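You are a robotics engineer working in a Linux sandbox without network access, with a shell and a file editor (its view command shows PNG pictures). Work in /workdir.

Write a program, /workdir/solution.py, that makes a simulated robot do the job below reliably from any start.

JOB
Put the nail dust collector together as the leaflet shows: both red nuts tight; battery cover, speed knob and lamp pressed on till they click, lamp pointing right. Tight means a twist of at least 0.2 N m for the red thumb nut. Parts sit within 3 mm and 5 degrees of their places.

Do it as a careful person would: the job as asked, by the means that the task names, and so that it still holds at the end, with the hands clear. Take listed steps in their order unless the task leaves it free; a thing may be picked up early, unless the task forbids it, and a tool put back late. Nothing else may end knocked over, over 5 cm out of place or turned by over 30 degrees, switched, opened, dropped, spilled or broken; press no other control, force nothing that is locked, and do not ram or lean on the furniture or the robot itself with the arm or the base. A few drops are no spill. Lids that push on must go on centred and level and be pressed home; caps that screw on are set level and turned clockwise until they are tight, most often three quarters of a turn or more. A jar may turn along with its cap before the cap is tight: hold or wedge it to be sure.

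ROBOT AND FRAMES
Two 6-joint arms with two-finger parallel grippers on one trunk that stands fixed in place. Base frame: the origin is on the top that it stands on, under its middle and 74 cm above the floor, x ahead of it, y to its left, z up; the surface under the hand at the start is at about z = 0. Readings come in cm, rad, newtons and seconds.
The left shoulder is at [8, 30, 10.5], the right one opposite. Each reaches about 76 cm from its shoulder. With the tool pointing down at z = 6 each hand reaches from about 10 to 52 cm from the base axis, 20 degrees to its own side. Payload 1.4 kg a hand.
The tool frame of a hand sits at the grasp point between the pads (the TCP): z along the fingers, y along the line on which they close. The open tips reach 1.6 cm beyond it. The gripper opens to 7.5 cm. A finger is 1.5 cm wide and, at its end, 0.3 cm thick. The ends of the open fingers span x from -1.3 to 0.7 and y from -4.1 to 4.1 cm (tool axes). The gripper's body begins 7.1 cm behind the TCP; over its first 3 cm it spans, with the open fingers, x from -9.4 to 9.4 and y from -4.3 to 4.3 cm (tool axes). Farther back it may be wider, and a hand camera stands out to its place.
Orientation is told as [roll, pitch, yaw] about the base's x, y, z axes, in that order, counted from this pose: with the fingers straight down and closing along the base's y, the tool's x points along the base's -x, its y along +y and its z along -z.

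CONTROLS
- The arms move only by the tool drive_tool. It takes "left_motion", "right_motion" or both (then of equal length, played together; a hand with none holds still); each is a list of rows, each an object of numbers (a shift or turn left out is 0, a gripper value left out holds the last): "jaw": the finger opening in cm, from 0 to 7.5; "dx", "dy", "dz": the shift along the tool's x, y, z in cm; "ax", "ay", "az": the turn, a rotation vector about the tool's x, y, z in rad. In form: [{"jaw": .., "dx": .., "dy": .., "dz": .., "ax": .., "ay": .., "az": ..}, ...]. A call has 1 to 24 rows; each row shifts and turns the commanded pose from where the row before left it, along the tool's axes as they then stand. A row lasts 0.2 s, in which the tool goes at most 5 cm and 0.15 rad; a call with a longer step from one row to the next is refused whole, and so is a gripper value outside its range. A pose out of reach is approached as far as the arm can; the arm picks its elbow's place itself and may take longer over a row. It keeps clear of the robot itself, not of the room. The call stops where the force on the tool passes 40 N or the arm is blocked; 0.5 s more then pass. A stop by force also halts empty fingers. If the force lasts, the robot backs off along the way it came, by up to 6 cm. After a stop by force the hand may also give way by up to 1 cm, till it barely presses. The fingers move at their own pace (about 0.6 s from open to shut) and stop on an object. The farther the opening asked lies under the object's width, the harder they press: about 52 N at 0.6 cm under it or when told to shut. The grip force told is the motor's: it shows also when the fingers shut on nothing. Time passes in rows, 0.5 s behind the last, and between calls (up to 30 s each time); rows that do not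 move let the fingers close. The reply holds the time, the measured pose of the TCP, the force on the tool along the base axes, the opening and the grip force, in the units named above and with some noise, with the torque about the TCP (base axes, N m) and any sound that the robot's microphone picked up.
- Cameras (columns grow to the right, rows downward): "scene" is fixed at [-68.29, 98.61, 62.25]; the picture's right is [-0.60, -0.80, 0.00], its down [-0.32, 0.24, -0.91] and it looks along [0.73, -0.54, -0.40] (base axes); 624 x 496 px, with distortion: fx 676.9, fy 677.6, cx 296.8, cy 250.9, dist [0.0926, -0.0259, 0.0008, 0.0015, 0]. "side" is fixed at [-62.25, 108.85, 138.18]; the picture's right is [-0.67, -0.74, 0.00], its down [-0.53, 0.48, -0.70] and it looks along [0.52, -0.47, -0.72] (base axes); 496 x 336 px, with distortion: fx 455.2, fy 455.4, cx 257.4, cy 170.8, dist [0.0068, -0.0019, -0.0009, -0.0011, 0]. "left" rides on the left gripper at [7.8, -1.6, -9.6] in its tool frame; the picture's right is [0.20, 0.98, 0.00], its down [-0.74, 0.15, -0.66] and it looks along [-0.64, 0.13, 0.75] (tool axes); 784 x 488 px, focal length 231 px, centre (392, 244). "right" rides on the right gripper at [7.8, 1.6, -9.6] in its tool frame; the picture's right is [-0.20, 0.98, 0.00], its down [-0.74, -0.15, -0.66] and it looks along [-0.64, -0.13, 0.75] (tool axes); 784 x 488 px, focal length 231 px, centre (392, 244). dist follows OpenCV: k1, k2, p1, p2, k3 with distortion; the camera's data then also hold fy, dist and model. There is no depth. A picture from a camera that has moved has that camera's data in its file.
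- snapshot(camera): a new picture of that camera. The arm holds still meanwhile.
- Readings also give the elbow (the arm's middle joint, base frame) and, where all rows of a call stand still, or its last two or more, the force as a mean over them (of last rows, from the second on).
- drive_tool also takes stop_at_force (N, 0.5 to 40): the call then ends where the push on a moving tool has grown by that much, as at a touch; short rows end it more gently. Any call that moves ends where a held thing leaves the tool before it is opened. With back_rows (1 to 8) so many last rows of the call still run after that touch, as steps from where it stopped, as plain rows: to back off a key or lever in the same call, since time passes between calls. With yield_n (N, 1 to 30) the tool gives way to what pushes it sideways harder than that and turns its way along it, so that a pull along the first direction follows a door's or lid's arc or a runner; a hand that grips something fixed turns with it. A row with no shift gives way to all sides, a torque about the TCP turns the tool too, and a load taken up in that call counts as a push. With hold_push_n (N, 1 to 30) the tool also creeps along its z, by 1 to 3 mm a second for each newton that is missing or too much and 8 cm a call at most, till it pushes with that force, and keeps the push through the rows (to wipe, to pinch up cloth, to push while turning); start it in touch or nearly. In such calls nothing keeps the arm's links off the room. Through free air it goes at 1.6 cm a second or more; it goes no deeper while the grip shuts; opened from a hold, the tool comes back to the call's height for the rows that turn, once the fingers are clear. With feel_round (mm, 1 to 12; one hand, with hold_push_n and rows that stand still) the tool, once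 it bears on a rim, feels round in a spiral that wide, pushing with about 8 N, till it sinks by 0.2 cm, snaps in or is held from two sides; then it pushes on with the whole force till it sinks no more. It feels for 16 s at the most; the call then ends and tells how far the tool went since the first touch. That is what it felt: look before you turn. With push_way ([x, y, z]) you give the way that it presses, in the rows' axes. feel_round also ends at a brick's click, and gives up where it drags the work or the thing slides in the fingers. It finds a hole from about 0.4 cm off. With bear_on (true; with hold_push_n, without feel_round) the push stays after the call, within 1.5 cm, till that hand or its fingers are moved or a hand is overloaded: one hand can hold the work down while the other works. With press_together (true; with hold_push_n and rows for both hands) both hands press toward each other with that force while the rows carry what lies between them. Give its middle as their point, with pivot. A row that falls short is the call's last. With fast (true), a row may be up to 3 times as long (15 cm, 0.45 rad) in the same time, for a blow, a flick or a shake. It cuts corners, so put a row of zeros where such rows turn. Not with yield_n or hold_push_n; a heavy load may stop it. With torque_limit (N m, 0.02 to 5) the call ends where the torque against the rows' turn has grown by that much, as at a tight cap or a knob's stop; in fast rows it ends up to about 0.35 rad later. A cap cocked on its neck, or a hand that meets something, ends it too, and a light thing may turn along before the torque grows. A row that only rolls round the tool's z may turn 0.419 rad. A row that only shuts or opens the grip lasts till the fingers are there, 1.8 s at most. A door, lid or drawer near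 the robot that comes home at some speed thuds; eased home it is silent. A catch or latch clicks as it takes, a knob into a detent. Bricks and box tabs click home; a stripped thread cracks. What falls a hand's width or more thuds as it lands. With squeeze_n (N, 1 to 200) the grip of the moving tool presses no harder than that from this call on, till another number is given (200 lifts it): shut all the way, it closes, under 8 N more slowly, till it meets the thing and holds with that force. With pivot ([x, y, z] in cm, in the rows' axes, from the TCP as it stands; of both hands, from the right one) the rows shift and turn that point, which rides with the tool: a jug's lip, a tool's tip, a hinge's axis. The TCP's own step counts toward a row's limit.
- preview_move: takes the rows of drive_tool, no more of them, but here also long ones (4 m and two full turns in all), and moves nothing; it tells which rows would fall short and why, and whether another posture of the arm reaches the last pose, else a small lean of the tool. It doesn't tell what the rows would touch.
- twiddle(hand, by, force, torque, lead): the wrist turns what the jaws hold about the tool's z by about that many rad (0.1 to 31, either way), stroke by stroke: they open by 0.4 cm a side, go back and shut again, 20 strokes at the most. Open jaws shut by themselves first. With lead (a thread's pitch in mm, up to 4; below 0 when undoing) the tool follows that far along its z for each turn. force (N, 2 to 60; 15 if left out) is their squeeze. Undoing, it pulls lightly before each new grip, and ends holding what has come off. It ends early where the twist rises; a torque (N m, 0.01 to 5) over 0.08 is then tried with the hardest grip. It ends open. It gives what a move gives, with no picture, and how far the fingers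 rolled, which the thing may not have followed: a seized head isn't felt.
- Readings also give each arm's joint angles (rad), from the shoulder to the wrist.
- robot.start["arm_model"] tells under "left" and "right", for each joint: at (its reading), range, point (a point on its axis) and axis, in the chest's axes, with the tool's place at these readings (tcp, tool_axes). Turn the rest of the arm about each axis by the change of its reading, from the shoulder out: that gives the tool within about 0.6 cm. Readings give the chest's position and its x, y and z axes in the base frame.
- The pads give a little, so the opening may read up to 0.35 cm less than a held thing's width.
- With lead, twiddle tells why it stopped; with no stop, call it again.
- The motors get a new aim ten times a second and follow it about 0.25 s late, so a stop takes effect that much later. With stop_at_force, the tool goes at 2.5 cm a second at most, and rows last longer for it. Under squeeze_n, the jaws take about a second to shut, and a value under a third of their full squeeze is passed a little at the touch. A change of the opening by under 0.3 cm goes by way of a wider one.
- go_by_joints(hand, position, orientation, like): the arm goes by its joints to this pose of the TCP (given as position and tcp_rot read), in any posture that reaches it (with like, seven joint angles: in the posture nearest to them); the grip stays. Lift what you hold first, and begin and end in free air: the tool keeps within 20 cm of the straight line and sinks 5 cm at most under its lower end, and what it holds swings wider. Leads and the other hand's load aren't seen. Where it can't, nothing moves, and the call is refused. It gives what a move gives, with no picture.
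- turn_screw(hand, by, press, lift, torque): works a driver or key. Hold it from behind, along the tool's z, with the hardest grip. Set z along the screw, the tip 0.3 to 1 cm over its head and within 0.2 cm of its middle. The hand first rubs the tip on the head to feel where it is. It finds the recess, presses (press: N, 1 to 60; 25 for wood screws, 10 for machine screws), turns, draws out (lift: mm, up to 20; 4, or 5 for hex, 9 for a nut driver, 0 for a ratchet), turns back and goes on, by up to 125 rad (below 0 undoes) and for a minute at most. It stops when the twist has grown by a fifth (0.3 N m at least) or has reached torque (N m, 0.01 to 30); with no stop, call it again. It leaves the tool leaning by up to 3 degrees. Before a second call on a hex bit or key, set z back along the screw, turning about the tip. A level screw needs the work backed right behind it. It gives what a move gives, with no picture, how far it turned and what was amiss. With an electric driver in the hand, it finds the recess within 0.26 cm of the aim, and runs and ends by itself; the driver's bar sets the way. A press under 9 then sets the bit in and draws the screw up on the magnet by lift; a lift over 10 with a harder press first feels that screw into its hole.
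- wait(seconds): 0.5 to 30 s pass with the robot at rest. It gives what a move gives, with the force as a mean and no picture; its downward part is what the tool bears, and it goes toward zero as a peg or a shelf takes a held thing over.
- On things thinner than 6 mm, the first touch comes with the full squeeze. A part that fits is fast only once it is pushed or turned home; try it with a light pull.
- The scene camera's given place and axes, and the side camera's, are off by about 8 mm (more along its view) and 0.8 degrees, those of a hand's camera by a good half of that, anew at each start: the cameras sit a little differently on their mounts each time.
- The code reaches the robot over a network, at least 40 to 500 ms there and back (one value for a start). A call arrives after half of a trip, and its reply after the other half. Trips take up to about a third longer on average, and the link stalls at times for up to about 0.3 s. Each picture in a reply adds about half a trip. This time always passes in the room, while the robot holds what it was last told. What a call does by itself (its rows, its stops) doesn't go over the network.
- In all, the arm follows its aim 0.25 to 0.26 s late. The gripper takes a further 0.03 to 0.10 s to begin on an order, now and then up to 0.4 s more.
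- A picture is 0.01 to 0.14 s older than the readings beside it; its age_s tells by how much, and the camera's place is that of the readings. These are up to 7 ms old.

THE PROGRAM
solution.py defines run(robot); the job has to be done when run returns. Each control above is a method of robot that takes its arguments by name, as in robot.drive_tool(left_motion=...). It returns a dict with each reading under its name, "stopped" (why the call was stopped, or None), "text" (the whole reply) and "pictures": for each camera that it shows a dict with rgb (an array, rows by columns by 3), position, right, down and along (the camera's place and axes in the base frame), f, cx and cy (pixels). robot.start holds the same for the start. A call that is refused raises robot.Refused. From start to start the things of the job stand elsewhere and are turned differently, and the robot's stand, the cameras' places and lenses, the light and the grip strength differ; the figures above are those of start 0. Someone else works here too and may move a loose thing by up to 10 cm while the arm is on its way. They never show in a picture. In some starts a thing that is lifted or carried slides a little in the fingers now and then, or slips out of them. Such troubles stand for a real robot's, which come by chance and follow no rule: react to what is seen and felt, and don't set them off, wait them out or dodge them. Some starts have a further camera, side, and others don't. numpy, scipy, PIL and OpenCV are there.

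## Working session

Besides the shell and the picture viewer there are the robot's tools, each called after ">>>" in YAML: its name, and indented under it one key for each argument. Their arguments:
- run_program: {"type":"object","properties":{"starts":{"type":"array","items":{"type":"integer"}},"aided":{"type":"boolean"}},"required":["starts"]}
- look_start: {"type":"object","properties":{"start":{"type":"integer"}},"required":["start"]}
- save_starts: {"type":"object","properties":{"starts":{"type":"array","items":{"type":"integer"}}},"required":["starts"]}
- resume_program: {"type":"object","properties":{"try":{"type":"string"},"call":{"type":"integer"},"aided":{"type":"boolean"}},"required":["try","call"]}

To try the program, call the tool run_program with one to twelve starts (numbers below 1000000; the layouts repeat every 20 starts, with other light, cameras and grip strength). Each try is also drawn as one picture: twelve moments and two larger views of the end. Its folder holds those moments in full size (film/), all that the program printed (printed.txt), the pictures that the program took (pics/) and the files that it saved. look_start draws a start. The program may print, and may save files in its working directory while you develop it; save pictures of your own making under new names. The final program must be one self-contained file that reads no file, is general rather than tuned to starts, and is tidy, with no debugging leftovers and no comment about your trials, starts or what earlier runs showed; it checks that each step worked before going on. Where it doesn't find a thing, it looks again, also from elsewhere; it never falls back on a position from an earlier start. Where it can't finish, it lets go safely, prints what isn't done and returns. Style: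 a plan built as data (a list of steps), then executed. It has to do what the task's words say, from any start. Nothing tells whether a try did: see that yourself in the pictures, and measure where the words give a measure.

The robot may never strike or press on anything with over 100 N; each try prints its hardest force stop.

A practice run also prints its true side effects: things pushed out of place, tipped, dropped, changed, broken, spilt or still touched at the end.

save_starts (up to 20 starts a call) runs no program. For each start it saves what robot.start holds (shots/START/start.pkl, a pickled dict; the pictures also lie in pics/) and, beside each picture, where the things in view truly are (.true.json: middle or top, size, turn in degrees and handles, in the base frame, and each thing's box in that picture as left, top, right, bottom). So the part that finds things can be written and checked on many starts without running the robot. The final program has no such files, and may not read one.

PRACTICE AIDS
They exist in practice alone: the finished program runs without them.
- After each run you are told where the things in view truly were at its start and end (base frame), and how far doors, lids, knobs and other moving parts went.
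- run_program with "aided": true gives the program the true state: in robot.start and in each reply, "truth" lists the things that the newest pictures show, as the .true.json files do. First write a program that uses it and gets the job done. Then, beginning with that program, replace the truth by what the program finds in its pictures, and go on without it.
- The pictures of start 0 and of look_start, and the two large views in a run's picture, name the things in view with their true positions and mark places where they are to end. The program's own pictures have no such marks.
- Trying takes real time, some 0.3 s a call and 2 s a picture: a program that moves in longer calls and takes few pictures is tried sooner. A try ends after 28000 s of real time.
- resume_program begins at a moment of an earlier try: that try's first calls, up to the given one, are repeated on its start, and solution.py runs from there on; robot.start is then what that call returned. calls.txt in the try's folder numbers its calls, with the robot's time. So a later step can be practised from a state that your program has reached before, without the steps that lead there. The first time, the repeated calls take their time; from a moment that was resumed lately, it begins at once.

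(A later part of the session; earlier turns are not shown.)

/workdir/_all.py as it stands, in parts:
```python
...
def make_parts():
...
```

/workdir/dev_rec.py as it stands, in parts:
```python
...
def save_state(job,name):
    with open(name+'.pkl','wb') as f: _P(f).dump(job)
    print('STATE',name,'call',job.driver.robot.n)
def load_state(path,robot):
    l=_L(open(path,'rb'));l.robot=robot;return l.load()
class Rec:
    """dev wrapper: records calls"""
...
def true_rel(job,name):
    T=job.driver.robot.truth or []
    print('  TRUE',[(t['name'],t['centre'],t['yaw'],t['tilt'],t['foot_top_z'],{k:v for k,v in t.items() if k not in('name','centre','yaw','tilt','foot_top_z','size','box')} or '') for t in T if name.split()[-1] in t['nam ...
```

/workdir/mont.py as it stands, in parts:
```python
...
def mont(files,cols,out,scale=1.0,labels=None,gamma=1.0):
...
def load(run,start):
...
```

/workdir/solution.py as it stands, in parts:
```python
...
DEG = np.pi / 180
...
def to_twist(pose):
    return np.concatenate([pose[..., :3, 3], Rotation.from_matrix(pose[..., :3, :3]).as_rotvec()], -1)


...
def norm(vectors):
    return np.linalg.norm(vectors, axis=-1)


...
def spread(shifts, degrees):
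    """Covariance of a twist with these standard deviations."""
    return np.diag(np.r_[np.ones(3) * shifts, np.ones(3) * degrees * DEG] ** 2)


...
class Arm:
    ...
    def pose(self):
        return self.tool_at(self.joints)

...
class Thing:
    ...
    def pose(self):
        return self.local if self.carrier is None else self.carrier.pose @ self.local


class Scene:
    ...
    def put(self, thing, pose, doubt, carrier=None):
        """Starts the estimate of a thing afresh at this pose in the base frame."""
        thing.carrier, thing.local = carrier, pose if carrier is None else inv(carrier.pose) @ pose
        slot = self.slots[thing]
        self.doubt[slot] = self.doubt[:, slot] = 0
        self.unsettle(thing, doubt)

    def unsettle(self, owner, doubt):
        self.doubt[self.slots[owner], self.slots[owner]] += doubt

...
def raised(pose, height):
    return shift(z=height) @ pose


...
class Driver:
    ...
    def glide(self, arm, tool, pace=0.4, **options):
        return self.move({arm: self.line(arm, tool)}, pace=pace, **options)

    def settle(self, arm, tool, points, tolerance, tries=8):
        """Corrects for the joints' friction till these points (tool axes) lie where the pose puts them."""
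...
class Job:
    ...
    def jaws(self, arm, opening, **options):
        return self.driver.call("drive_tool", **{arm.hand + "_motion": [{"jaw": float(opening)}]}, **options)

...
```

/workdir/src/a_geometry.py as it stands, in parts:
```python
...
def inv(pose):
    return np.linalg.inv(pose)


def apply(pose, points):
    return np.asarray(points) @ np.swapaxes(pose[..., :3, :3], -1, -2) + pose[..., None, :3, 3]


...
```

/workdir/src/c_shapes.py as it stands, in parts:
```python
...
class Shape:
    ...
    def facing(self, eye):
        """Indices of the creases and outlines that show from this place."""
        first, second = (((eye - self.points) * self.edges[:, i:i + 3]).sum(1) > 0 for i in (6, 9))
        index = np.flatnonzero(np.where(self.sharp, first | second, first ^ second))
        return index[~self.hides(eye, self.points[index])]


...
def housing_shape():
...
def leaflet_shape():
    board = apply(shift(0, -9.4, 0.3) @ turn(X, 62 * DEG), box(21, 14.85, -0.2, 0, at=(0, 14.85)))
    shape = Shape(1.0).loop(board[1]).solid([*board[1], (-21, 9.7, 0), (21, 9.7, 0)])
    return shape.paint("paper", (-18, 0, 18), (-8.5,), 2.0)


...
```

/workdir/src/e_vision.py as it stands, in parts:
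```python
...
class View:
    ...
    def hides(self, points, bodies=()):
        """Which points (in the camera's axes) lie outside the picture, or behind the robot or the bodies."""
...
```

```bash
cd /workdir && cat src/g_finder.py src/h_parts.py src/i_planner.py
```

```text
# ---------------------------------------------------------------- finding things

WALL = 72
TABLE = ((1, -85), (WALL + 2, 75))
FLAT = spread([0.5, 0.5, 0.01], [0.02, 0.02, 3])


class Chart:
    """Pictures laid over one another on level planes, where a thing's outline and colour can be sought."""

    CELL = 0.4

    def __init__(self, views, bodies, area=TABLE):
        self.views = [(view, inv(view.camera)) for view in views]
        self.bodies, self.layers, self.shares = bodies, {}, {}
        self.grid = np.stack(np.meshgrid(*[np.arange(*ends, self.CELL) for ends in zip(*area)], [0], indexing="ij"),
                             -1)[:, :, 0].astype(np.float32)

    def share(self, z):
        """How much each picture counts at each cell, by how well it shows it."""
        level = 3 * (z // 3) + 2.9
        if level not in self.shares:
            coarse = cv2.resize(self.grid, None, fx=0.25, fy=0.25) + [0, 0, level]
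            weights = []
            for view, into in self.views:
                points = apply(into, coarse.reshape(-1, 3))
                sharpness = max(inv(into)[Z, 3] - level, 0) / np.maximum(norm(points), 25) ** 3
                weights.append((sharpness * ~view.hides(points, self.bodies)).reshape(coarse.shape[:2]))
            self.shares[level] = np.float32(weights / (np.sum(weights, 0) + 4e-5))
        return self.shares[level]

    def layer(self, z, colour=None):
        """Edge directions at this height, or the likeness to a colour."""
        if (z, colour) not in self.layers:
            total = np.zeros(self.grid.shape[:2] + (1 if colour else 2,), np.float32)
            for (view, into), share in zip(self.views, self.share(z)):
                pixels = view.project(cv2.transform(self.grid, (into @ shift(z=z))[:3]))
                found = (likeness(colour, sample(view.rgb, pixels), view.table_tone)[..., None] if colour
                         else edge_field(sample(view.tones(), pixels), 0.8, 0.04))
                total += found * cv2.resize(share, total.shape[1::-1])[..., None]
            self.layers[z, colour] = total
        return self.layers[z, colour]

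    def stamp(self, images, points, weights):
        """Weighted mean of the images, each read at its point's offset from every cell."""
        total = np.zeros(self.grid.shape[:2], np.float32)
        for image, cells, weight in zip(images, np.round(points[:, :2] / self.CELL).astype(int), weights / sum(weights)):
            source, target = (tuple(slice(max(s * c, 0), max(n + min(s * c, 0), 0)) for c, n in zip(cells, total.shape))
                              for s in (1, -1))
            total[target] += np.float32(weight) * image[source]
        return total

    def candidates(self, shape, stance, period):
        """Yields (score, pose) for a shape that rests in this stance, best first."""
        random = np.random.default_rng(0)
        index = shape.facing(apply(inv(stance), [[0, 0, 1000]])[0])
        index = index[abs(shape.tangents[index] @ stance[Z, :3]) < 0.5]
        index = random.choice(index, 100, p=shape.weights[index] / shape.weights[index].sum())
        heights = [np.round(apply(stance, points)[:, Z] * 2) / 2 for points in (shape.points[index], shape.spots)]
        bearings = np.arange(12) * np.pi / 6
        edges = {z: np.maximum(np.tensordot(np.float32([np.cos(bearings), np.sin(bearings)]), self.layer(z), (0, 2)), 0)
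                 for z in set(heights[0])}
        tints = [self.layer(z, shape.colour)[..., 0] for z in heights[1]]
        best, best_yaw = np.zeros((2,) + self.grid.shape[:2])
        for yaw in np.arange(0, period + 1e-6, 0.7 / norm(apply(stance, shape.points)[:, :2]).max()):
            pose = turn(Z, yaw) @ stance
            dx, dy, _ = pose[:3, :3] @ shape.tangents[index].T
            ways = np.round(np.arctan2(-dy, dx) * 12 / np.pi).astype(int) % 12
            score = self.stamp([edges[z][way] for z, way in zip(heights[0], ways)], apply(pose, shape.points[index]),
                               np.ones(len(index)))
            score *= self.stamp(tints, apply(pose, shape.spots), np.ones(len(tints)))
            best_yaw[score > best] = yaw
            best = np.maximum(best, score)
        while best.max() > 0.03:
            cell = np.unravel_index(best.argmax(), best.shape)
            yield best[cell], shift(*self.grid[cell]) @ turn(Z, best_yaw[cell]) @ stance
            best[norm(self.grid - self.grid[cell]) < 2] = 0


# ---------------------------------------------------------------- the parts

TILTS = np.array([0, 7, 14, 21, 28, 34, 39, -8, -16, -24]) * DEG
ROUND = 15 * DEG


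class Part(Thing):
    """A loose part: how it may be gripped and where it goes in the housing.

    It looks the same after a turn by `period`. The fingers close on `width`, at one of the angles `ways`
    from its y, their tips at `grip_height`. It starts to engage `travel` above its seat.
    """

    def __init__(self, name, shape, period, width, grip_height, seat, travel, ways=(0,), tilts=TILTS):
        super().__init__(name, shape, period)
        self.width, self.grip_height, self.seat, self.travel = width, grip_height, shift(*seat), travel
        self.twins = turn(Z, np.arange(0, 2 * np.pi - 1e-6, period))
        self.tilts, ways = lattice(TILTS, np.radians(ways)).T
        self.fit_to_mount = np.isin(self.tilts, tilts)
        self.grips = (shift(z=grip_height + 0.63 * abs(np.sin(self.tilts))) @ turn(Z, ways) @ turn(Y, -self.tilts)
                      @ DOWN @ shift(0.15, 0, -TIP))
        self.height = shape.points[:, Z].max()


def make_parts():
    half, whole, fan_foot = np.pi, 2 * np.pi, BOSS_TOP - 2.06
    ear_top = fan_foot + 2.45
    return [
        Part("filter", filter_shape(), half, 1.08, 1.45, (*WELL, LEDGE), REBATE - LEDGE),
        Part("grille", grille_shape(), half, 0.82, 0.55, (*WELL, REBATE), DECK - REBATE),
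        Part("fan", fan_shape(), half, 3.58, 2.7, (*WELL, fan_foot), STUD_TOP - BOSS_TOP, range(0, 180, 15)),
        Part("battery cover", cover_shape(), half, 4.44, 0.4, (*BAY, DECK), 1.3, [90]),
        Part("battery", battery_shape(), half, 3.6, 1.25, (*BAY, DECK - 1), 1.0, [90]),
        Part("brush", brush_shape(), ROUND, 3.6, 4.2, (*BRUSH_HOLE, DECK - 2.5), 2.5),
        Part("wrist rest", rest_shape(), half, 4.72, 0.8, (0, REST_PINS[0][1], DECK), 0.82),
        Part("speed knob", knob_shape(), ROUND, 2.6, 0.35, (*SHAFT, DECK), 1.0),
        Part("first nut", nut_shape(), ROUND, 2.52, 0.4, (*STUDS[0], ear_top), STUD_TOP - ear_top, tilts=[0]),
        Part("second nut", nut_shape(), ROUND, 2.52, 0.4, (*STUDS[1], ear_top), STUD_TOP - ear_top, tilts=[0]),
        Part("lamp", lamp_shape(), whole, 2.22, 2.05, (*LAMP_PIN, DECK), 1.0, range(0, 360, 15)),
    ]


# ---------------------------------------------------------------- planning

HOVER = 1.5
SPARE_JAW = 2.0


def raised(pose, height):
    return shift(z=height) @ pose


class Planner:
    """Chooses grips, places and routes that the arms can reach without touching anything."""

    def __init__(self, scene):
        self.scene = scene

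    def room_at(self, points, but=(), arms=(), limit=7):
        """Distance from each point to the mast, the given arms and the known things."""
        flat = points.reshape(-1, 3)
        gaps = MAST.distance(flat, limit)
        for thing in self.scene.known(but):
            gaps = np.minimum(gaps, thing.shape.distance(apply(inv(thing.pose), flat), limit))
        for arm, links in arms:
            centres, radii = arm.balls(arm.joints, links)
            gaps = np.minimum(gaps, (cdist(flat, centres) - radii).min(1))
        return gaps.reshape(points.shape[:-1])

    def room(self, arm, joints, gap, but=(), loads=()):
        """Least distance from the arm, its hand and its loads to anything else, for each posture."""
        probes = [hand_probes(SIDES[arm.hand], gap)]
        for load in loads:
            points = apply(load.local, load.shape.points[::len(load.shape.points) // 70 + 1])
            probes.append(np.c_[points, np.zeros(len(points))])
        probes = np.vstack(probes)
        others = [(other, LINK_BALLS) for other in self.scene.arms if other is not arm]
        hand = apply(arm.model(joints, 0), probes[:, :3]), probes[:, 3], others + [(arm, (0, 1))]
        links = *arm.balls(joints, (1, 2, 3, 5)), others
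        return np.minimum(*[
            (np.minimum(self.room_at(points, [*but, *loads], arms, radii.max() + 2),
                        np.minimum(points[..., Z], WALL - points[..., X])) - radii).min(-1)
            for points, radii, arms in (hand, links)])

    def route(self, arm, goal):
        """Postures from the arm's aim to the goal, raised and drawn in no more than is needed."""
        loads = [thing for thing in self.scene.known() if thing.carrier is arm]
        ends = np.array([arm.aim, goal])
        line = np.linspace(*ends, int(abs(goal - arm.aim) @ [40, 30, 25, 10, 15, 12] / 2.5) + 2)
        from_end = np.arange(len(line)) * 0.4
        first, last = self.room(arm, ends, arm.gap, loads=loads) - 0.15
        needed = np.minimum(np.minimum(first + from_end, last + from_end[::-1]), 1.3)[:, None, None]
        for ups, backs in ((3, 1), (13, 1), (17, 7)):
            grid = withdrawn(line[:, None, None], 1.5 * np.arange(ups)[:, None], 3.0 * np.arange(backs))
            free = leeway(grid) > min(0.01, leeway(ends).min() - 1e-3)
            free[free] = (np.concatenate([self.room(arm, some, arm.gap, loads=loads) for some in batches(grid[free])])
                          > np.broadcast_to(needed, free.shape)[free])
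            cells = cheapest_way(free)
            if cells is not None:
                return grid[cells]
        raise Trouble("no free way for the %s arm" % arm.hand)

    def strain(self, arm, part, grips, rise):
        """How awkward these tool poses and the way up from them are for the joints; infinite if out of reach."""
        joints = [arm.rough_joints_for(raised(grips, height)) for height in (0, rise)]
        spare = np.minimum(leeway(joints[0]) - 0.04, leeway(joints[1]))
        return np.where(spare > 0.03, 0.06 / np.maximum(spare, 0.03) + 0.1 * abs(joints[0][..., 5]), np.inf)

    def crowding(self, arm, part, grip, rise, spare_jaw):
        """How tight it is for the hand on the way down to this pose; infinite if it would touch."""
        joints = arm.joints_for(raised(grip, np.array([0.3, rise / 2, rise])))
        if leeway(joints).min() < 0.02:
            return np.inf
        room = self.room(arm, joints, min(part.width + spare_jaw, MAX_JAW), [part]).min()
        return 0.3 / room if room > 0.3 else np.inf

    def options(self, arm, part, pose, rise, spare_jaw, wanted):
        """For each of the wanted grips: the cost and the tool pose of the best way to have it at this pose."""
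        tools = pose @ part.twins @ part.grips[:, None]
        strains = self.strain(arm, part, tools, rise)
        costs, chosen = np.full(len(tools), np.inf), tools[:, 0].copy()
        for g in np.flatnonzero(wanted):
            for t in np.argsort(strains[g]):
                if strains[g, t] + 0.5 < costs[g]:
                    cost = strains[g, t] + self.crowding(arm, part, tools[g, t], rise, spare_jaw)
                    if cost < costs[g]:
                        costs[g], chosen[g] = cost, tools[g, t]
        return costs + 1.5 * abs(part.tilts), chosen


def batches(items, size=300):
    return np.array_split(items, len(items) // size + 1)


def cheapest_way(free):
    """Cells on the shortest free way along a grid's first axis, keeping low on the others; None if blocked."""
    cells = np.argwhere(free)
    if not (free[0, 0, 0] and free[-1, 0, 0]):
        return None
    a, b = KDTree(cells).query_pairs(1.5, output_type="ndarray").T
    costs = norm(cells[a] - cells[b]) * (1 + 0.03 * (cells[a] + cells[b])[:, 1:].sum(1))
    _, previous = dijkstra(csr_matrix((costs, (a, b)), (len(cells),) * 2), False, 0, True)
    way = [np.searchsorted(cells[:, 0], len(free) - 1)]
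    while way[-1] > 0:
        way.append(previous[way[-1]])
    return tuple(cells[way[::-1]].T) if way[-1] == 0 else None
```

```bash
cd /workdir && cat src/j_driver.py src/k_job.py dev_rec.py x1.py dev.py ed.py t7.py mont.py
```

```text
# ---------------------------------------------------------------- moving

ROW_KEYS = ("dx", "dy", "dz", "ax", "ay", "az")
ROWS_PER_CALL = 24


class Driver:
    """Turns wished-for postures into calls to the robot and keeps the arms' readings current."""

    def __init__(self, robot, arms):
        self.robot, self.arms = robot, arms

    def call(self, control, **arguments):
        try:
            reply = getattr(self.robot, control)(**arguments)
        except self.robot.Refused as refusal:
            raise Trouble("%s was refused: %s" % (control, refusal)) from refusal
        for arm in self.arms:
            arm.note(reply)
        return reply

    def picture(self, arm):
        return View(arm, self.robot.snapshot(camera=arm.hand)["pictures"][arm.hand], self.arms)

    def follow(self, ways, pace=1.0, jaw=None, still=0, **options):
        """Leads each arm from its aim through its postures, easing in and out; returns the last reply."""
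        timed = {}
        for arm, postures in ways.items():
            knots = np.vstack([arm.aim, postures])
            if np.isnan(knots).any():
                raise Trouble("a pose is out of the %s arm's reach" % arm.hand)
            dense = np.vstack([knots[0], *np.linspace(knots[:-1], knots[1:], 11, axis=1)[:, 1:]])
            tools = arm.motor_pose(dense)
            steps = to_twist(inv(tools[:-1]) @ tools[1:])
            rows = np.max([norm(steps[:, :3]) / 4, norm(steps[:, 3:]) / 0.14, abs(np.diff(dense, axis=0)).max(1) / 0.16], 0)
            timed[arm] = dense, np.r_[0, np.cumsum(rows / pace + 1e-9)]
        count = int(np.ceil(max(clock[-1] for _, clock in timed.values())))
        shares = np.cumsum([0, 0.5] + [1] * (count - 1) + [0.5, 0.2] if count > 1 else [0, 1])
        motions, passed = {}, {}
        for arm, (dense, clock) in timed.items():
            passed[arm] = np.transpose([np.interp(shares / shares[-1] * clock[-1], clock, joint) for joint in dense.T])
            tools = arm.motor_pose(passed[arm])
            motions[arm] = [dict(zip(ROW_KEYS, row)) for row in to_twist(inv(tools[:-1]) @ tools[1:]).tolist()] + [{}] * still
            if jaw is not None:
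                motions[arm][0]["jaw"] = float(jaw)
        for first in range(0, len(shares) - 1 + still, ROWS_PER_CALL):
            for arm in ways:
                for arm.aim in passed[arm][first:first + ROWS_PER_CALL + 1]:
                    arm.pass_through(np.clip(arm.passed, arm.aim - STICKING, arm.aim + STICKING))
            reply = self.call("drive_tool", **options,
                              **{arm.hand + "_motion": rows[first:first + ROWS_PER_CALL] for arm, rows in motions.items()})
            if reply["stopped"]:
                for arm in ways:
                    arm.aim = arm.joints
                break
        return reply

    def move(self, ways, **options):
        """The same through free air, where any stop is trouble."""
        reply = self.follow(ways, **options)
        for arm in ways:
            arm.aim = np.clip(arm.aim, arm.joints - 2 * STICKING, arm.joints + 2 * STICKING)
        if reply["stopped"]:
            raise Trouble(reply["stopped"])
        return reply

    @staticmethod
    def line(arm, tool):
        """Postures along the straight line from the arm's aim to this true pose."""
        start = arm.tool_at(arm.aim)
        return arm.joints_for(start @ from_twist(np.linspace(0, 1, 7)[1:, None] * to_twist(inv(start) @ tool)))

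    def glide(self, arm, tool, pace=0.4, **options):
        return self.move({arm: self.line(arm, tool)}, pace=pace, **options)

    def settle(self, arm, tool, points, tolerance, tries=8):
        """Corrects for the joints' friction till these points (tool axes) lie where the pose puts them."""
        wanted = arm.joints_for(tool)
        for _ in range(tries):
            miss = (apply(arm.pose, points) - apply(tool, points)) * [1, 1, 0.5]
            if norm(miss).max() < tolerance:
                return True
            aim = arm.aim + 0.8 * (wanted - arm.joints)
            self.move({arm: np.clip(aim, wanted - 1.5 * STICKING, wanted + 1.5 * STICKING)})
        return False


# ---------------------------------------------------------------- the job

SURVEY = ([(0, 30, 29, 0.3, 0, 0), (-1.1, 22, 26, 0.15, 0, 0)]
          + [(swing, 20, 31, 0.4, -0.55, 1.57) for swing in (-1.3, -0.65, 0, 0.65, 1.3)]
          + [(1.1, 22, 26, 0.15, 0, 0)]
          + [(swing, 34, 31, 0.42, 0.55, -1.57) for swing in (1.4, 0.8, 0.2, -0.4, -1.0)])


class Job:
    """The skills that the plan's steps are made of."""

    def __init__(self, robot):
        self.arms = [Arm(hand, robot.start) for hand in SIDES]
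        self.housing, self.leaflet = Thing("housing", housing_shape()), Thing("leaflet", leaflet_shape())
        self.parts = {part.name: part for part in make_parts()}
        self.scene = Scene(self.arms, [self.housing, self.leaflet, *self.parts.values()])
        self.planner, self.driver = Planner(self.scene), Driver(robot, self.arms)

    # Looking

    def survey(self):
        self.driver.move({arm: posture(arm.aim[0], 34, 29, 0.35, *arm.aim[4:]) for arm in self.arms})
        views = []
        for stop in SURVEY:
            self.driver.move({arm: posture(*stop) for arm in self.arms}, still=1)
            views += [self.driver.picture(arm) for arm in self.arms]
        for arm in self.arms:
            calibrate_mount([view for view in views if view.arm is arm])
        self.scene.calibrate(views)
        for things in ([self.housing], [self.leaflet], self.parts.values()):
            self.find(things, views)
            for view in views:
                self.scene.observe(view, self.scene.known())
        self.driver.move({arm: posture(SIDES[arm.hand] * 0.9, 22, 27, 0.2, 0, 0) for arm in self.arms})

    def find(self, things, views, area=TABLE):
        chart = Chart(views, [(thing.shape, thing.pose) for thing in self.scene.known(things)], area)
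        for thing in things:
            thing.local, rated = None, []
            doubt = FLAT + (thing is self.leaflet) * spread([2, 0, 0], 0)
            free = (pose for _, pose in chart.candidates(thing.shape, np.eye(4), thing.period)
                    if self.planner.room_at(apply(pose, thing.shape.spots), [thing]).min() > 0)
            for pose in itertools.islice(free, 3):
                self.scene.put(thing, pose, doubt)
                rated.append((self.scene.rate(thing, views), pose))
            rating, pose = max(rated, key=lambda pair: pair[0], default=(0, None))
            thing.local = pose if rating > 0.3 else None

    def look(self, arm, things):
        view = self.driver.picture(arm)
        seen = self.scene.observe(view, things)
        arm.nudge, arm.nudged_at = view.nudge, view.joints
        return seen

    # Handling

    def travel(self, arm, joints, **options):
        self.driver.move({arm: self.planner.route(arm, joints)}, **options)

    def park(self, arm):
        self.travel(arm, posture(SIDES[arm.hand] * 0.9, 22, 27, 0.2, 0, 0))

    def jaws(self, arm, opening, **options):
        return self.driver.call("drive_tool", **{arm.hand + "_motion": [{"jaw": float(opening)}]}, **options)

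    def pick(self, arm, part, tool):
        grip = inv(part.pose) @ tool
        rise = min(part.height - part.grip_height, 2.6) + HOVER
        self.travel(arm, arm.joints_for(raised(tool, rise)), jaw=MAX_JAW)
        self.scene.unsettle(part, spread([0.3, 0.3, 0], [0, 0, 2 * (part.period > ROUND)]))
        if part not in self.look(arm, self.scene.known([self.leaflet])):
            raise Trouble("the %s is not where it was" % part.name)
        self.driver.glide(arm, raised(part.pose @ grip, 0.15), jaw=min(part.width + SPARE_JAW, MAX_JAW))
        self.look(arm, self.scene.known([self.leaflet]))
        self.driver.settle(arm, part.pose @ grip, [(0, 0, TIP)], 0.08)
        self.jaws(arm, 0)
        self.scene.put(part, part.pose, spread([0.15, 0.15, 0.05], 1), arm)
        self.look(arm, [part])
        self.driver.glide(arm, raised(arm.pose, 2.5))



import pickle as _pk, time as _tm, traceback as _tb, os as _os, sys as _sys, types as _ty
cv2.setNumThreads(1)
np.set_printoptions(precision=2,suppress=True,linewidth=220,floatmode='fixed',sign=' ')
_U=np.array([1,1,1,DEG,DEG,DEG])
class _P(_pk.Pickler):
    def persistent_id(s,o):
        if isinstance(o,Rec): return 'robot'
        if isinstance(o,(type,_ty.FunctionType)) and o.__module__==Rec.__module__ and globals().get(o.__name__) is o: return o.__name__
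class _L(_pk.Unpickler):
    def persistent_load(s,k): return s.robot if k=='robot' else globals()[k]
def save_state(job,name):
    with open(name+'.pkl','wb') as f: _P(f).dump(job)
    print('STATE',name,'call',job.driver.robot.n)
def load_state(path,robot):
    l=_L(open(path,'rb'));l.robot=robot;return l.load()
class Rec:
    """dev wrapper: records calls"""
    def __init__(s,robot): s._r=robot; s.start=robot.start; s.Refused=robot.Refused; s.n=0; s.truth=None; s.f=open('log.pkl','wb'); _pk.dump(s.start,s.f)
    def __getattr__(s,name):
        if name.startswith('_'): raise AttributeError(name)
        def f(**k):
            s.n+=1
            try: o=getattr(s._r,name)(**k)
            except s.Refused as e: _pk.dump((name,k,str(e)),s.f); print('REFUSED',e); raise
            _pk.dump((name,k,o),s.f);s.f.flush();s.truth=o.get('truth') or s.truth
            if name!='snapshot':
                h=k.get('hand') or ('left' if 'left_motion' in k else 'right')
                std=('_position:','_tcp_rot:','_force:','_ft_torque:','_finger_gap:','_joint angles:','_elbow:','chest ','joints allow')
                extra=[l for l in o['text'].split('\n') if not l.startswith('t:') and not any(x in l for x in std)]
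                print(f"  #{s.n} t{o['t']} {h[0]}",np.array(o[h+'_position']),'F',o[h+'_force'],o[h+'_ft_torque'],'g',o[h+'_finger_gap'],o[h+'_gripper_force'],{a:b for a,b in k.items() if 'motion' not in a} or '',o['stopped'] or '',extra or '')
            return o
        return f
_look=Job.look
def _dev_look(s,arm,*a,**k):
    before={t:t.pose for t in s.scene.known()}
    pic=s.driver.picture
    keep=[]
    s.driver.picture=lambda arm:(keep.append(pic(arm)),keep[-1])[1]
    try: r=_look(s,arm,*a,**k)
    finally: del s.driver.picture
    n=s.driver.robot.n;v=keep[-1]
    print(f' look #{n}','nudge',v.nudge/_U,'|'.join(f" {t.name.split()[-1]} {x.match:.2f}/{x.tint:.2f}/{x.length:.0f}"+(str(to_twist(inv(before[t])@t.pose)/_U) if t in before and t.local is not None and (t.carrier is arm or norm((before[t]-t.pose)[:3,3])>.05) else '') for t,x in s.scene.last.items() if x))
    with open('looks.pkl','ab') as f: _pk.dump(dict(n=n,hand=arm.hand,camera=v.camera,tool=v.tool,joints=v.joints,play=v.play,gap=arm.gap,poses={t.name:t.pose for t in s.scene.known()},held=[t.name for t in s.scene.known() if t.carrier is arm],jpg=cv2.imencode('.png',v.rgb[:,:,::-1])[1],truth=s.driver.robot.truth),f)
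    return r
Job.look=_dev_look
def true_rel(job,name):
    T=job.driver.robot.truth or []
    print('  TRUE',[(t['name'],t['centre'],t['yaw'],t['tilt'],t['foot_top_z'],{k:v for k,v in t.items() if k not in('name','centre','yaw','tilt','foot_top_z','size','box')} or '') for t in T if name.split()[-1] in t['name'] or 'housing' in t['name']])
def run(robot):
    R=Rec(robot);job=Job(R);t=_tm.process_time()
    job.survey();print('cpu',_tm.process_time()-t)
    for th in job.scene.things: print(th.name,None if th.local is None else to_twist(th.pose)/_U)
    save_state(job,'survey')
    part=job.parts['fan'];pl=job.planner;best=[]
    for a in job.arms:
        c1,T1=pl.options(a,part,part.pose,3,2,part.tilts<9);c2,T2=pl.options(a,part,job.housing.pose@part.seat,part.travel+1,.8,part.fit_to_mount);g=(c1+c2).argmin();best.append(((c1+c2)[g],a,T1[g],T2[g]))
    _,arm,T1,T2=min(best,key=lambda b:b[0])
    job.pick(arm,part,T1);job.look(arm,[part]);true_rel(job,'unit')
    job.travel(arm,arm.joints_for(raised(T2,part.travel+1)));job.look(arm,[part,job.housing]);true_rel(job,'unit')
    save_state(job,'fanhover')
    print(' '*2500)
import glob,pickle,time,sys,os,json
os.environ.setdefault('OPENBLAS_NUM_THREADS','1')
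_src=''.join(open(f).read() for f in sorted(glob.glob('/workdir/src/*.py')))
open('/workdir/_all.py','w').write(_src)
from _all import *
import _all as A
from mont import mont
np.set_printoptions(precision=2,suppress=True,linewidth=190,floatmode='fixed',sign=' ')
def loadlog(run,start): return pickle.load(open(f'/workdir/runs/{run:03d}_start{start}/log.pkl','rb'))
KEY={'housing':'housing','unit':'fan','filter':'filter','grille':'grille','pack':'battery','brush':'brush','rest':'rest','nut':'nut','cover':'cover','knob':'knob','lamp':'lamp','leaflet':'leaflet'}
def truths(items):
    out={}
    for t in items:
        k=KEY.get(t['name'].split()[-1])
        if k: out[(k,tuple(t['centre']))]=shift(*t['centre'][:2],t['foot_top_z'][0])@turn(Z,t['yaw']*DEG)@shift(-1.65*(k=='lamp'))
    return [(k[0],v) for k,v in out.items()]
def draw(view,items,k=1,hide=True,gamma=.8):
    im=cv2.resize((255*(view.rgb[:,:,::-1]/255.)**gamma).astype(np.uint8),None,fx=k,fy=k,interpolation=cv2.INTER_CUBIC)
    for n,(sh,P) in enumerate(items):
        T=inv(view.camera)@P;i=sh.facing(inv(T)[:3,3]);p=apply(T,sh.points[i])
        if hide and len(p): p=p[~view.hides(p,items[:n]+items[n+1:])]
        for u in view.project(p): cv2.circle(im,(int((u[0]+.5)*k),int((u[1]+.5)*k)),int(k>2),(0,255,0),-1)
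    return im[::-1,::-1].copy()
def sub(f,a,b):
    import glob
    f=glob.glob(f'/workdir/src/{f}_*.py')[0] if len(f)==1 else f
    s=open(f).read();assert s.count(a)==1,(f,a,s.count(a));open(f,'w').write(s.replace(a,b))
def cut(f,a,b,new):
    import glob
    f=glob.glob(f'/workdir/src/{f}_*.py')[0] if len(f)==1 else f
    s=open(f).read();i=s.index(a);j=s.index(b,i+1) if b else len(s);open(f,'w').write(s[:i]+new+s[j:])
from dev import *
def world(st):
    S=pickle.load(open(f'shots/{st}/start.pkl','rb'));it=[]
    for f in glob.glob(f'shots/{st}/pics/*.true.json'): it+=json.load(open(f))['things']
    arms=[Arm(h,S) for h in SIDES];parts=make_parts();H=Thing('housing',housing_shape());Lf=Thing('leaflet',leaflet_shape());sc=Scene(arms,[H,Lf]+parts);tr=truths(it)
    if st==0: tr.append(('knob',shift(30.1,5.4)))
    if st in(10,13,19): tr.append(('leaflet',shift(60,-22)@turn(Z,-np.pi/2)))
    for k,P in tr: sc.put([t for t in sc.things if t.name.split()[-1]==k and t.local is None][0],P,FLAT)
    for a in arms: a.joints=a.aim=posture(SIDES[a.hand]*1.1,22,26,.15,0,0)
    return sc,arms,H,parts
if __name__=='__main__':
  for st in map(int,sys.argv[1:]):
    sc,arms,H,parts=world(st);pl=Planner(sc);out=[];t=time.time()
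    for p in parts:
        txt='';direct=False;PK=[];MT=[]
        for a in arms:
            c1,_=pl.options(a,p,p.pose,2.5,2,p.tilts<9);c2,_=pl.options(a,p,H.pose@p.seat,p.travel+1,.8,p.fit_to_mount)
            direct|=np.isfinite(c1+c2).any()
            f=lambda c:f"{a.hand[0]}{p.tilts[c.argmin()]/DEG:.0f}" if np.isfinite(c).any() else ''
            PK.append(f(c1));MT.append(f(c2))
        out.append(f"{p.name.split()[-1][:3]} {''.join(PK) or 'NONE'}{'>' if direct else '~'}{''.join(MT) or 'NONE'}")
    print(st,round(time.time()-t),' | '.join(out))
import cv2,numpy as np,sys
def mont(files,cols,out,scale=1.0,labels=None,gamma=1.0):
    ims=[cv2.imread(f) if isinstance(f,str) else f for f in files]
    ims=[cv2.resize(i,None,fx=scale,fy=scale,interpolation=cv2.INTER_AREA if scale<1 else cv2.INTER_CUBIC) for i in ims]
    h=max(i.shape[0] for i in ims);w=max(i.shape[1] for i in ims)
    rows=(len(ims)+cols-1)//cols
    M=np.zeros((rows*h,cols*w,3),np.uint8)
    for k,i in enumerate(ims):
        if gamma!=1: i=(255*(i/255.)**gamma).astype(np.uint8)
        r,c=divmod(k,cols);M[r*h:r*h+i.shape[0],c*w:c*w+i.shape[1]]=i
        cv2.putText(M,str(labels[k] if labels else k),(c*w+4,r*h+16),0,0.5,(0,255,255),1)
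    cv2.imwrite(out,M)
import pickle
def snaps(run):
    import glob
    d=glob.glob(f'/workdir/runs/{run:03d}_*')[0]
    L=pickle.load(open(d+'/log.pkl','rb'))
    return [list(e[2]['pictures'].values())[0] for e in L if e[0]=='snapshot']
def up(p): return p['rgb'][::-1,::-1,::-1].copy()
def load(run,start):
    d=f'/workdir/runs/{run:03d}_start{start}'
    L=pickle.load(open(d+'/log.pkl','rb'));S=pickle.load(open(d+'/start.pkl','rb'))
    out=[];last=S;prev=S
    for e in L:
        if 'left_position' in e[2]: prev=last;last=e[2]
        if e[0]=='snapshot':
            c=e[1]['camera'];p=dict(e[2]['pictures'][c]);p['cam']=c;p['read']=last;p['prev']=prev;p['truth']=e[2].get('truth');p['cmd']=e[3];out.append(p)
    return out,S
def zoom(p,x0,y0,x1,y1,k,step=20,gamma=1.0):
    im=(up(p) if isinstance(p,dict) else p)[y0:y1,x0:x1]
    im=cv2.resize(im,None,fx=k,fy=k,interpolation=cv2.INTER_CUBIC)
    if gamma!=1: im=(255*(im/255.)**gamma).astype(np.uint8)
    for x in range((x0//step+1)*step,x1,step):
        u=int((x-x0+.5)*k);cv2.line(im,(u,0),(u,6),(0,255,255));cv2.putText(im,str(x),(u-12,18),0,.38,(0,255,255))
        for y in range((y0//step+1)*step,y1,step): cv2.circle(im,(u,int((y-y0+.5)*k)),1,(0,255,0),-1)
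    for y in range((y0//step+1)*step,y1,step):
        u=int((y-y0+.5)*k);cv2.putText(im,str(y),(0,u+4),0,.38,(0,255,255))
    return im
```

```bash
cd /workdir && tail -30 runs/008_start10/printed.txt | cut -c1-600; ls runs/008_start10 runs/008_start10/film; ls v | head -80; ls old
```

```text
battery cover [ 38.81 -59.24   0.00  -0.00   0.00 117.83]
battery [ 20.95 -67.11   0.00   0.00  -0.00 176.36]
brush [ 51.58 -65.45   0.00  -0.00   0.00  -0.15]
wrist rest [ 56.25 -54.82  -0.01   0.01  -0.00 162.77]
speed knob [  7.05 -47.08   0.00   0.00  -0.00   0.11]
first nut [ 30.85 -54.67   0.00   0.00   0.00  -0.29]
second nut [ 47.44 -25.57  -0.00  -0.00   0.00   0.28]
lamp [ 23.76 -59.40  -0.00  -0.00  -0.00  87.84]
STATE survey call 41
  #42 t84.0 r [ 21.13 -45.70   7.65] F [0.0, 1.0, 1.6] [-0.04, 0.04, -0.02] g 7.5 0.1   
 look #43 nudge [ 0.00  0.03 -0.06  0.08  0.11  0.13]  housing 0.90/0.50/270| fan 0.76/0.81/1127| cover 0.93/0.97/190| battery 0.81/0.50/27| brush 0.76/0.90/317| rest 0.85/0.82/189| knob 0.80/0.83/120| lamp 0.59/0.90/157
  #44 t85.9 r [ 21.06 -45.84   4.97] F [0.8, -0.1, 0.1] [0.02, 0.01, 0.01] g 5.6 0.0   
 look #45 nudge [ 0.04  0.02 -0.05  0.13  0.16  0.16]  housing 0.81/0.50/359| fan 0.78/0.76/1191| cover 0.86/0.94/320| brush 0.78/0.92/286| rest 0.81/0.50/151| knob 0.79/0.86/130| lamp 0.66/0.84/47
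  #46 t87.2 r [ 21.14 -46.00   4.45] F [3.3, -1.5, 0.1] [0.02, 0.1, -0.05] g 5.6 0.0   
  #47 t88.1 r [ 21.08 -46.02   4.46] F [1.8, -1.2, -1.0] [-0.03, -0.01, -0.06] g 5.6 0.1   
  #48 t89.0 r [ 21.11 -46.00   4.44] F [1.0, -1.5, 0.4] [0.0, 0.01, 0.0] g 5.6 0.0   
  #49 t89.8 r [ 21.11 -46.00   4.44] F [1.4, -0.7, -0.1] [0.0, 0.02, 0.01] g 5.6 0.0   
  #50 t90.6 r [ 21.08 -45.83   4.48] F [-0.3, 1.2, -0.5] [-0.05, 0.0, 0.02] g 5.6 0.1   
  #51 t91.5 r [ 21.10 -45.87   4.50] F [0.8, 0.9, -0.5] [0.0, 0.04, -0.01] g 5.6 0.1   
  #52 t92.3 r [ 21.15 -45.98   4.52] F [1.1, 0.2, -0.8] [0.01, -0.01, -0.01] g 5.6 0.0   
  #53 t93.9 r [ 21.10 -45.99   4.53] F [0.3, 0.1, -0.1] [-0.02, 0.03, -0.04] g 3.47 51.3   ['left_mean force: [1.29, 0.45, 0.72]', 'right_mean force: [0.94, -0.54, -0.31]']
 look #54 nudge [ 0.00  0.00  0.00  0.00  0.00  0.00]  fan 0.77/0.86/1202[-0.02 -0.04 -0.01  0.02 -0.20  0.25]
  #55 t95.6 r [ 20.95 -46.00   6.63] F [-0.6, 2.6, -3.2] [-0.05, -0.02, -0.04] g 3.47 51.4   
 look #56 nudge [ 0.00  0.00  0.00  0.00  0.00  0.00]  fan 0.73/0.96/1201[-0.00 -0.00  0.00  0.00  0.01  0.01]
  TRUE [('dust collector housing', [26.4, -17.9, 4.8], -76.0, 0, [0.0, 9.6], ''), ('fan unit', [21.9, -44.2, 4.1], 178.0, 0, [2.1, 6.2], '')]
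  #57 t100.0 r [ 23.88 -17.13   8.00] F [2.3, -0.2, 0.9] [-0.05, 0.04, -0.01] g 3.47 50.7   
 look #58 nudge [-0.09 -0.01 -0.05  0.06 -0.09 -0.06]  fan 0.78/0.68/1201[-0.01 -0.13  0.07 -0.12  0.01  0.04]| housing 0.76/0.71/3860
  TRUE [('dust collector housing', [26.4, -17.9, 4.8], -76.0, 0, [0.0, 9.6], ''), ('fan unit', [24.2, -18.5, 5.6], -77.0, 0, [3.5, 7.6], '')]
STATE fanhover call 58
                                                                                                                                                                                                                                                                                                                                                                                                                                                                                                                                                                                                                        
runs/008_start10:
calls.txt
fanhover.pkl
film
film.png
log.pkl
looks.pkl
pics
printed.txt
solution.py
survey.pkl

runs/008_start10/film:
00_0s.png
01_5s.png
02_13s.png
03_19s.png
04_24s.png
05_32s.png
06_44s.png
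07_79s.png
08_86s.png
09_91s.png
10_100s.png
11_100s.png
a.png
b.png
g.npy
calX.pkl
errlib.py
errm.py
errm2.py
fitgrip.py
fithouse.py
fitparts.py
grip.pkl
kin.py
kin0.py
partviews.py
views.pkl
views2.pkl
vis0.py
x1.py
xlib.py
```

View /workdir/start0/pics/000_scene.png

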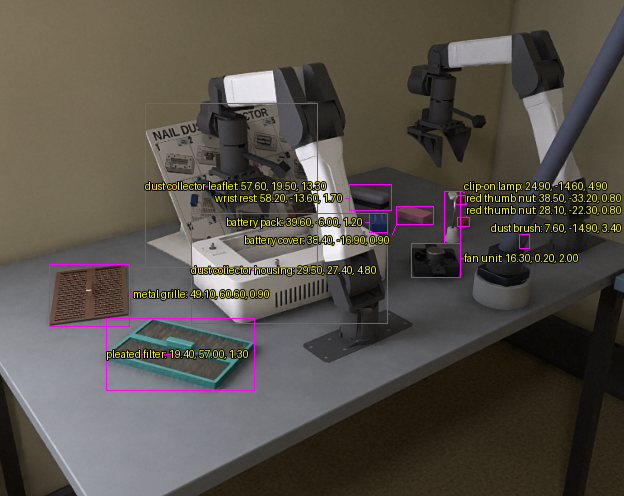

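```bash
cd /workdir && cat > lk.py <<'E'
# usage: lk.py run start n[,n...] [zoom] [crop x0 y0 x1 y1]
from dev import *
def looks(run,start):
    f=open(f'/workdir/runs/{int(run):03d}_start{start}/looks.pkl','rb');L=[]
    while True:
        try:L.append(pickle.load(f))
        except EOFError: return L
def stream(run,start):
    f=open(f'/workdir/runs/{int(run):03d}_start{start}/log.pkl','rb');L=[]
    while True:
        try:L.append(pickle.load(f))
        except EOFError: return L
SH={p.name:p.shape for p in make_parts()};SH['housing']=housing_shape();SH['leaflet']=leaflet_shape()
def render(l,k=1,overlay=True,gamma=.75):
    im=cv2.imdecode(l['jpg'],1);im=(255*(im/255.)**gamma).astype(np.uint8)
    im=cv2.resize(im,None,fx=k,fy=k,interpolation=cv2.INTER_CUBIC);f=l.get('f',230.6)
    if overlay:
      for n,P in l['poses'].items():
        sh=SH[n];T=inv(l['camera'])@P;p=apply(T,sh.points[sh.facing(inv(T)[:3,3])]);p=p[p[:,2]>1]
        for m,Q in l['poses'].items():
            if m!=n and len(p):
                into=inv(Q)@l['camera'];p=p[~SH[m].hides(into[:3,3],apply(into,p))]
        for u in p[:,:2]/p[:,2:]*f+[391.5,243.5]:
            if abs(u).max()<2000: cv2.circle(im,(int((u[0]+.5)*k),int((u[1]+.5)*k)),int(k>2),(0,255,0) if n not in l['held'] else (0,255,255),-1)
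    return im[::-1,::-1].copy()
if __name__=='__main__':
    L={l['n']:l for l in looks(sys.argv[1],sys.argv[2])};ns=[int(x) for x in sys.argv[3].split(',')]
    k=float(sys.argv[4]) if len(sys.argv)>4 else 1;ims=[render(L[abs(n)],k,n>0) for n in ns]
    if len(sys.argv)>5:
        x0,y0,x1,y1=[int(float(x)*k) for x in sys.argv[5:9]];ims=[i[y0:y1,x0:x1] for i in ims]
    mont(ims,max(1,min(len(ims),1600//ims[0].shape[1])),'/workdir/v/a.png',labels=ns)
E
python lk.py 8 10 58 2; ls pics shots/0/pics; cat runs/008_start10/calls.txt | tail -5
```

```text
pics:

shots/0/pics:
000_left.json
000_left.png
000_left.true.json
000_right.json
000_right.png
000_right.true.json
000_scene.json
000_scene.png
000_scene.true.json
000_side.json
000_side.png
000_side.true.json
54 94.0 s snapshot
55 95.6 s drive_tool
56 95.8 s snapshot
57 100.0 s drive_tool
58 100.2 s snapshot
```

View /workdir/v/a.png

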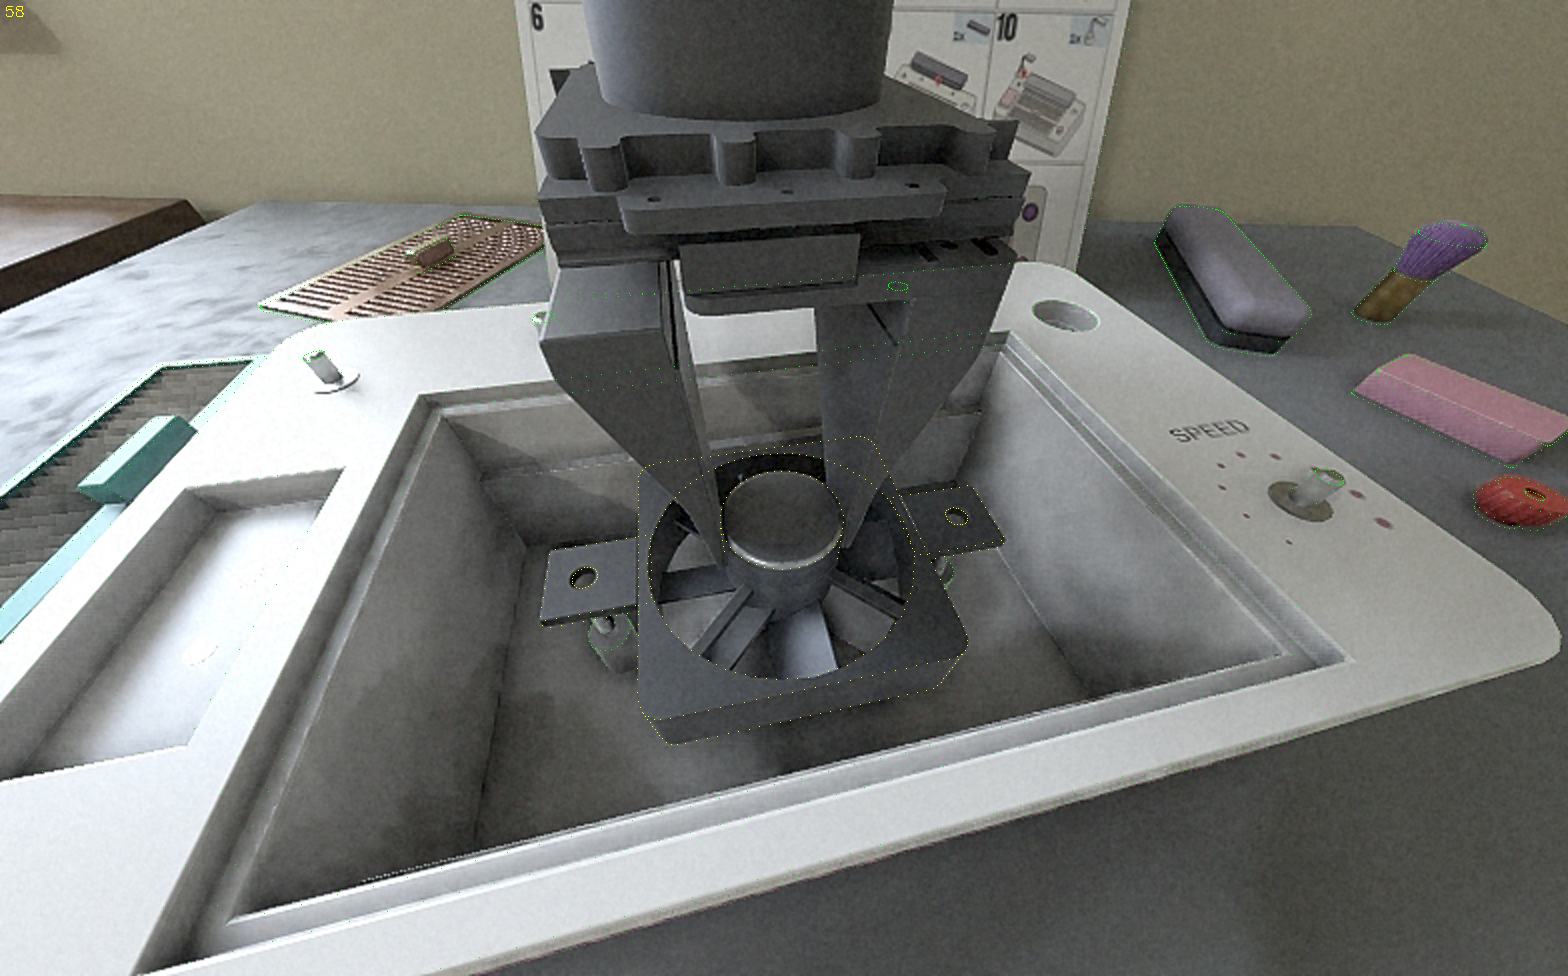

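```bash
cd /workdir && cat > x2.py <<'E'
def off(job,part):
    rel=inv(job.housing.pose@part.seat)@part.pose@part.twins
    tw=to_twist(rel);return tw[norm(tw[:,3:]).argmin()]
def run(robot):
    R=Rec(robot);job=load_state('/workdir/runs/008_start10/fanhover.pkl',R);R.n=58
    part=job.parts['fan'];arm=part.carrier;D=job.driver
    def look():
        job.scene.unsettle(part,spread(0.08,0.5));job.look(arm,[part,job.housing]);print('   OFF',off(job,part)/_U,'lag',(arm.aim-arm.joints)/DEG)
    def goal(h):
        c=job.housing.pose@part.seat@part.twins;tw=to_twist(inv(c)@part.pose);return raised(c[norm(tw[:,3:]).argmin()],h)@inv(part.local)
    pts=lambda:apply(part.local,[(-5.93,0,2.06),(5.93,0,2.06)])
    look()
    D.glide(arm,goal(part.travel+.4));look()
    D.settle(arm,goal(part.travel+.3),pts(),.05);look()
    for h in np.arange(part.travel,-1.0,-.3):
        D.glide(arm,goal(h),still=2);look()
    true_rel(job,'unit')
    job.jaws(arm,4.6);job.scene.put(part,part.pose,spread(.1,1),job.housing);look()
    D.glide(arm,raised(arm.pose,4));look();true_rel(job,'unit')
    save_state(job,'fandone')
E
cat src/*.py dev_rec.py x2.py > solution.py
```

```text
(no output)
```

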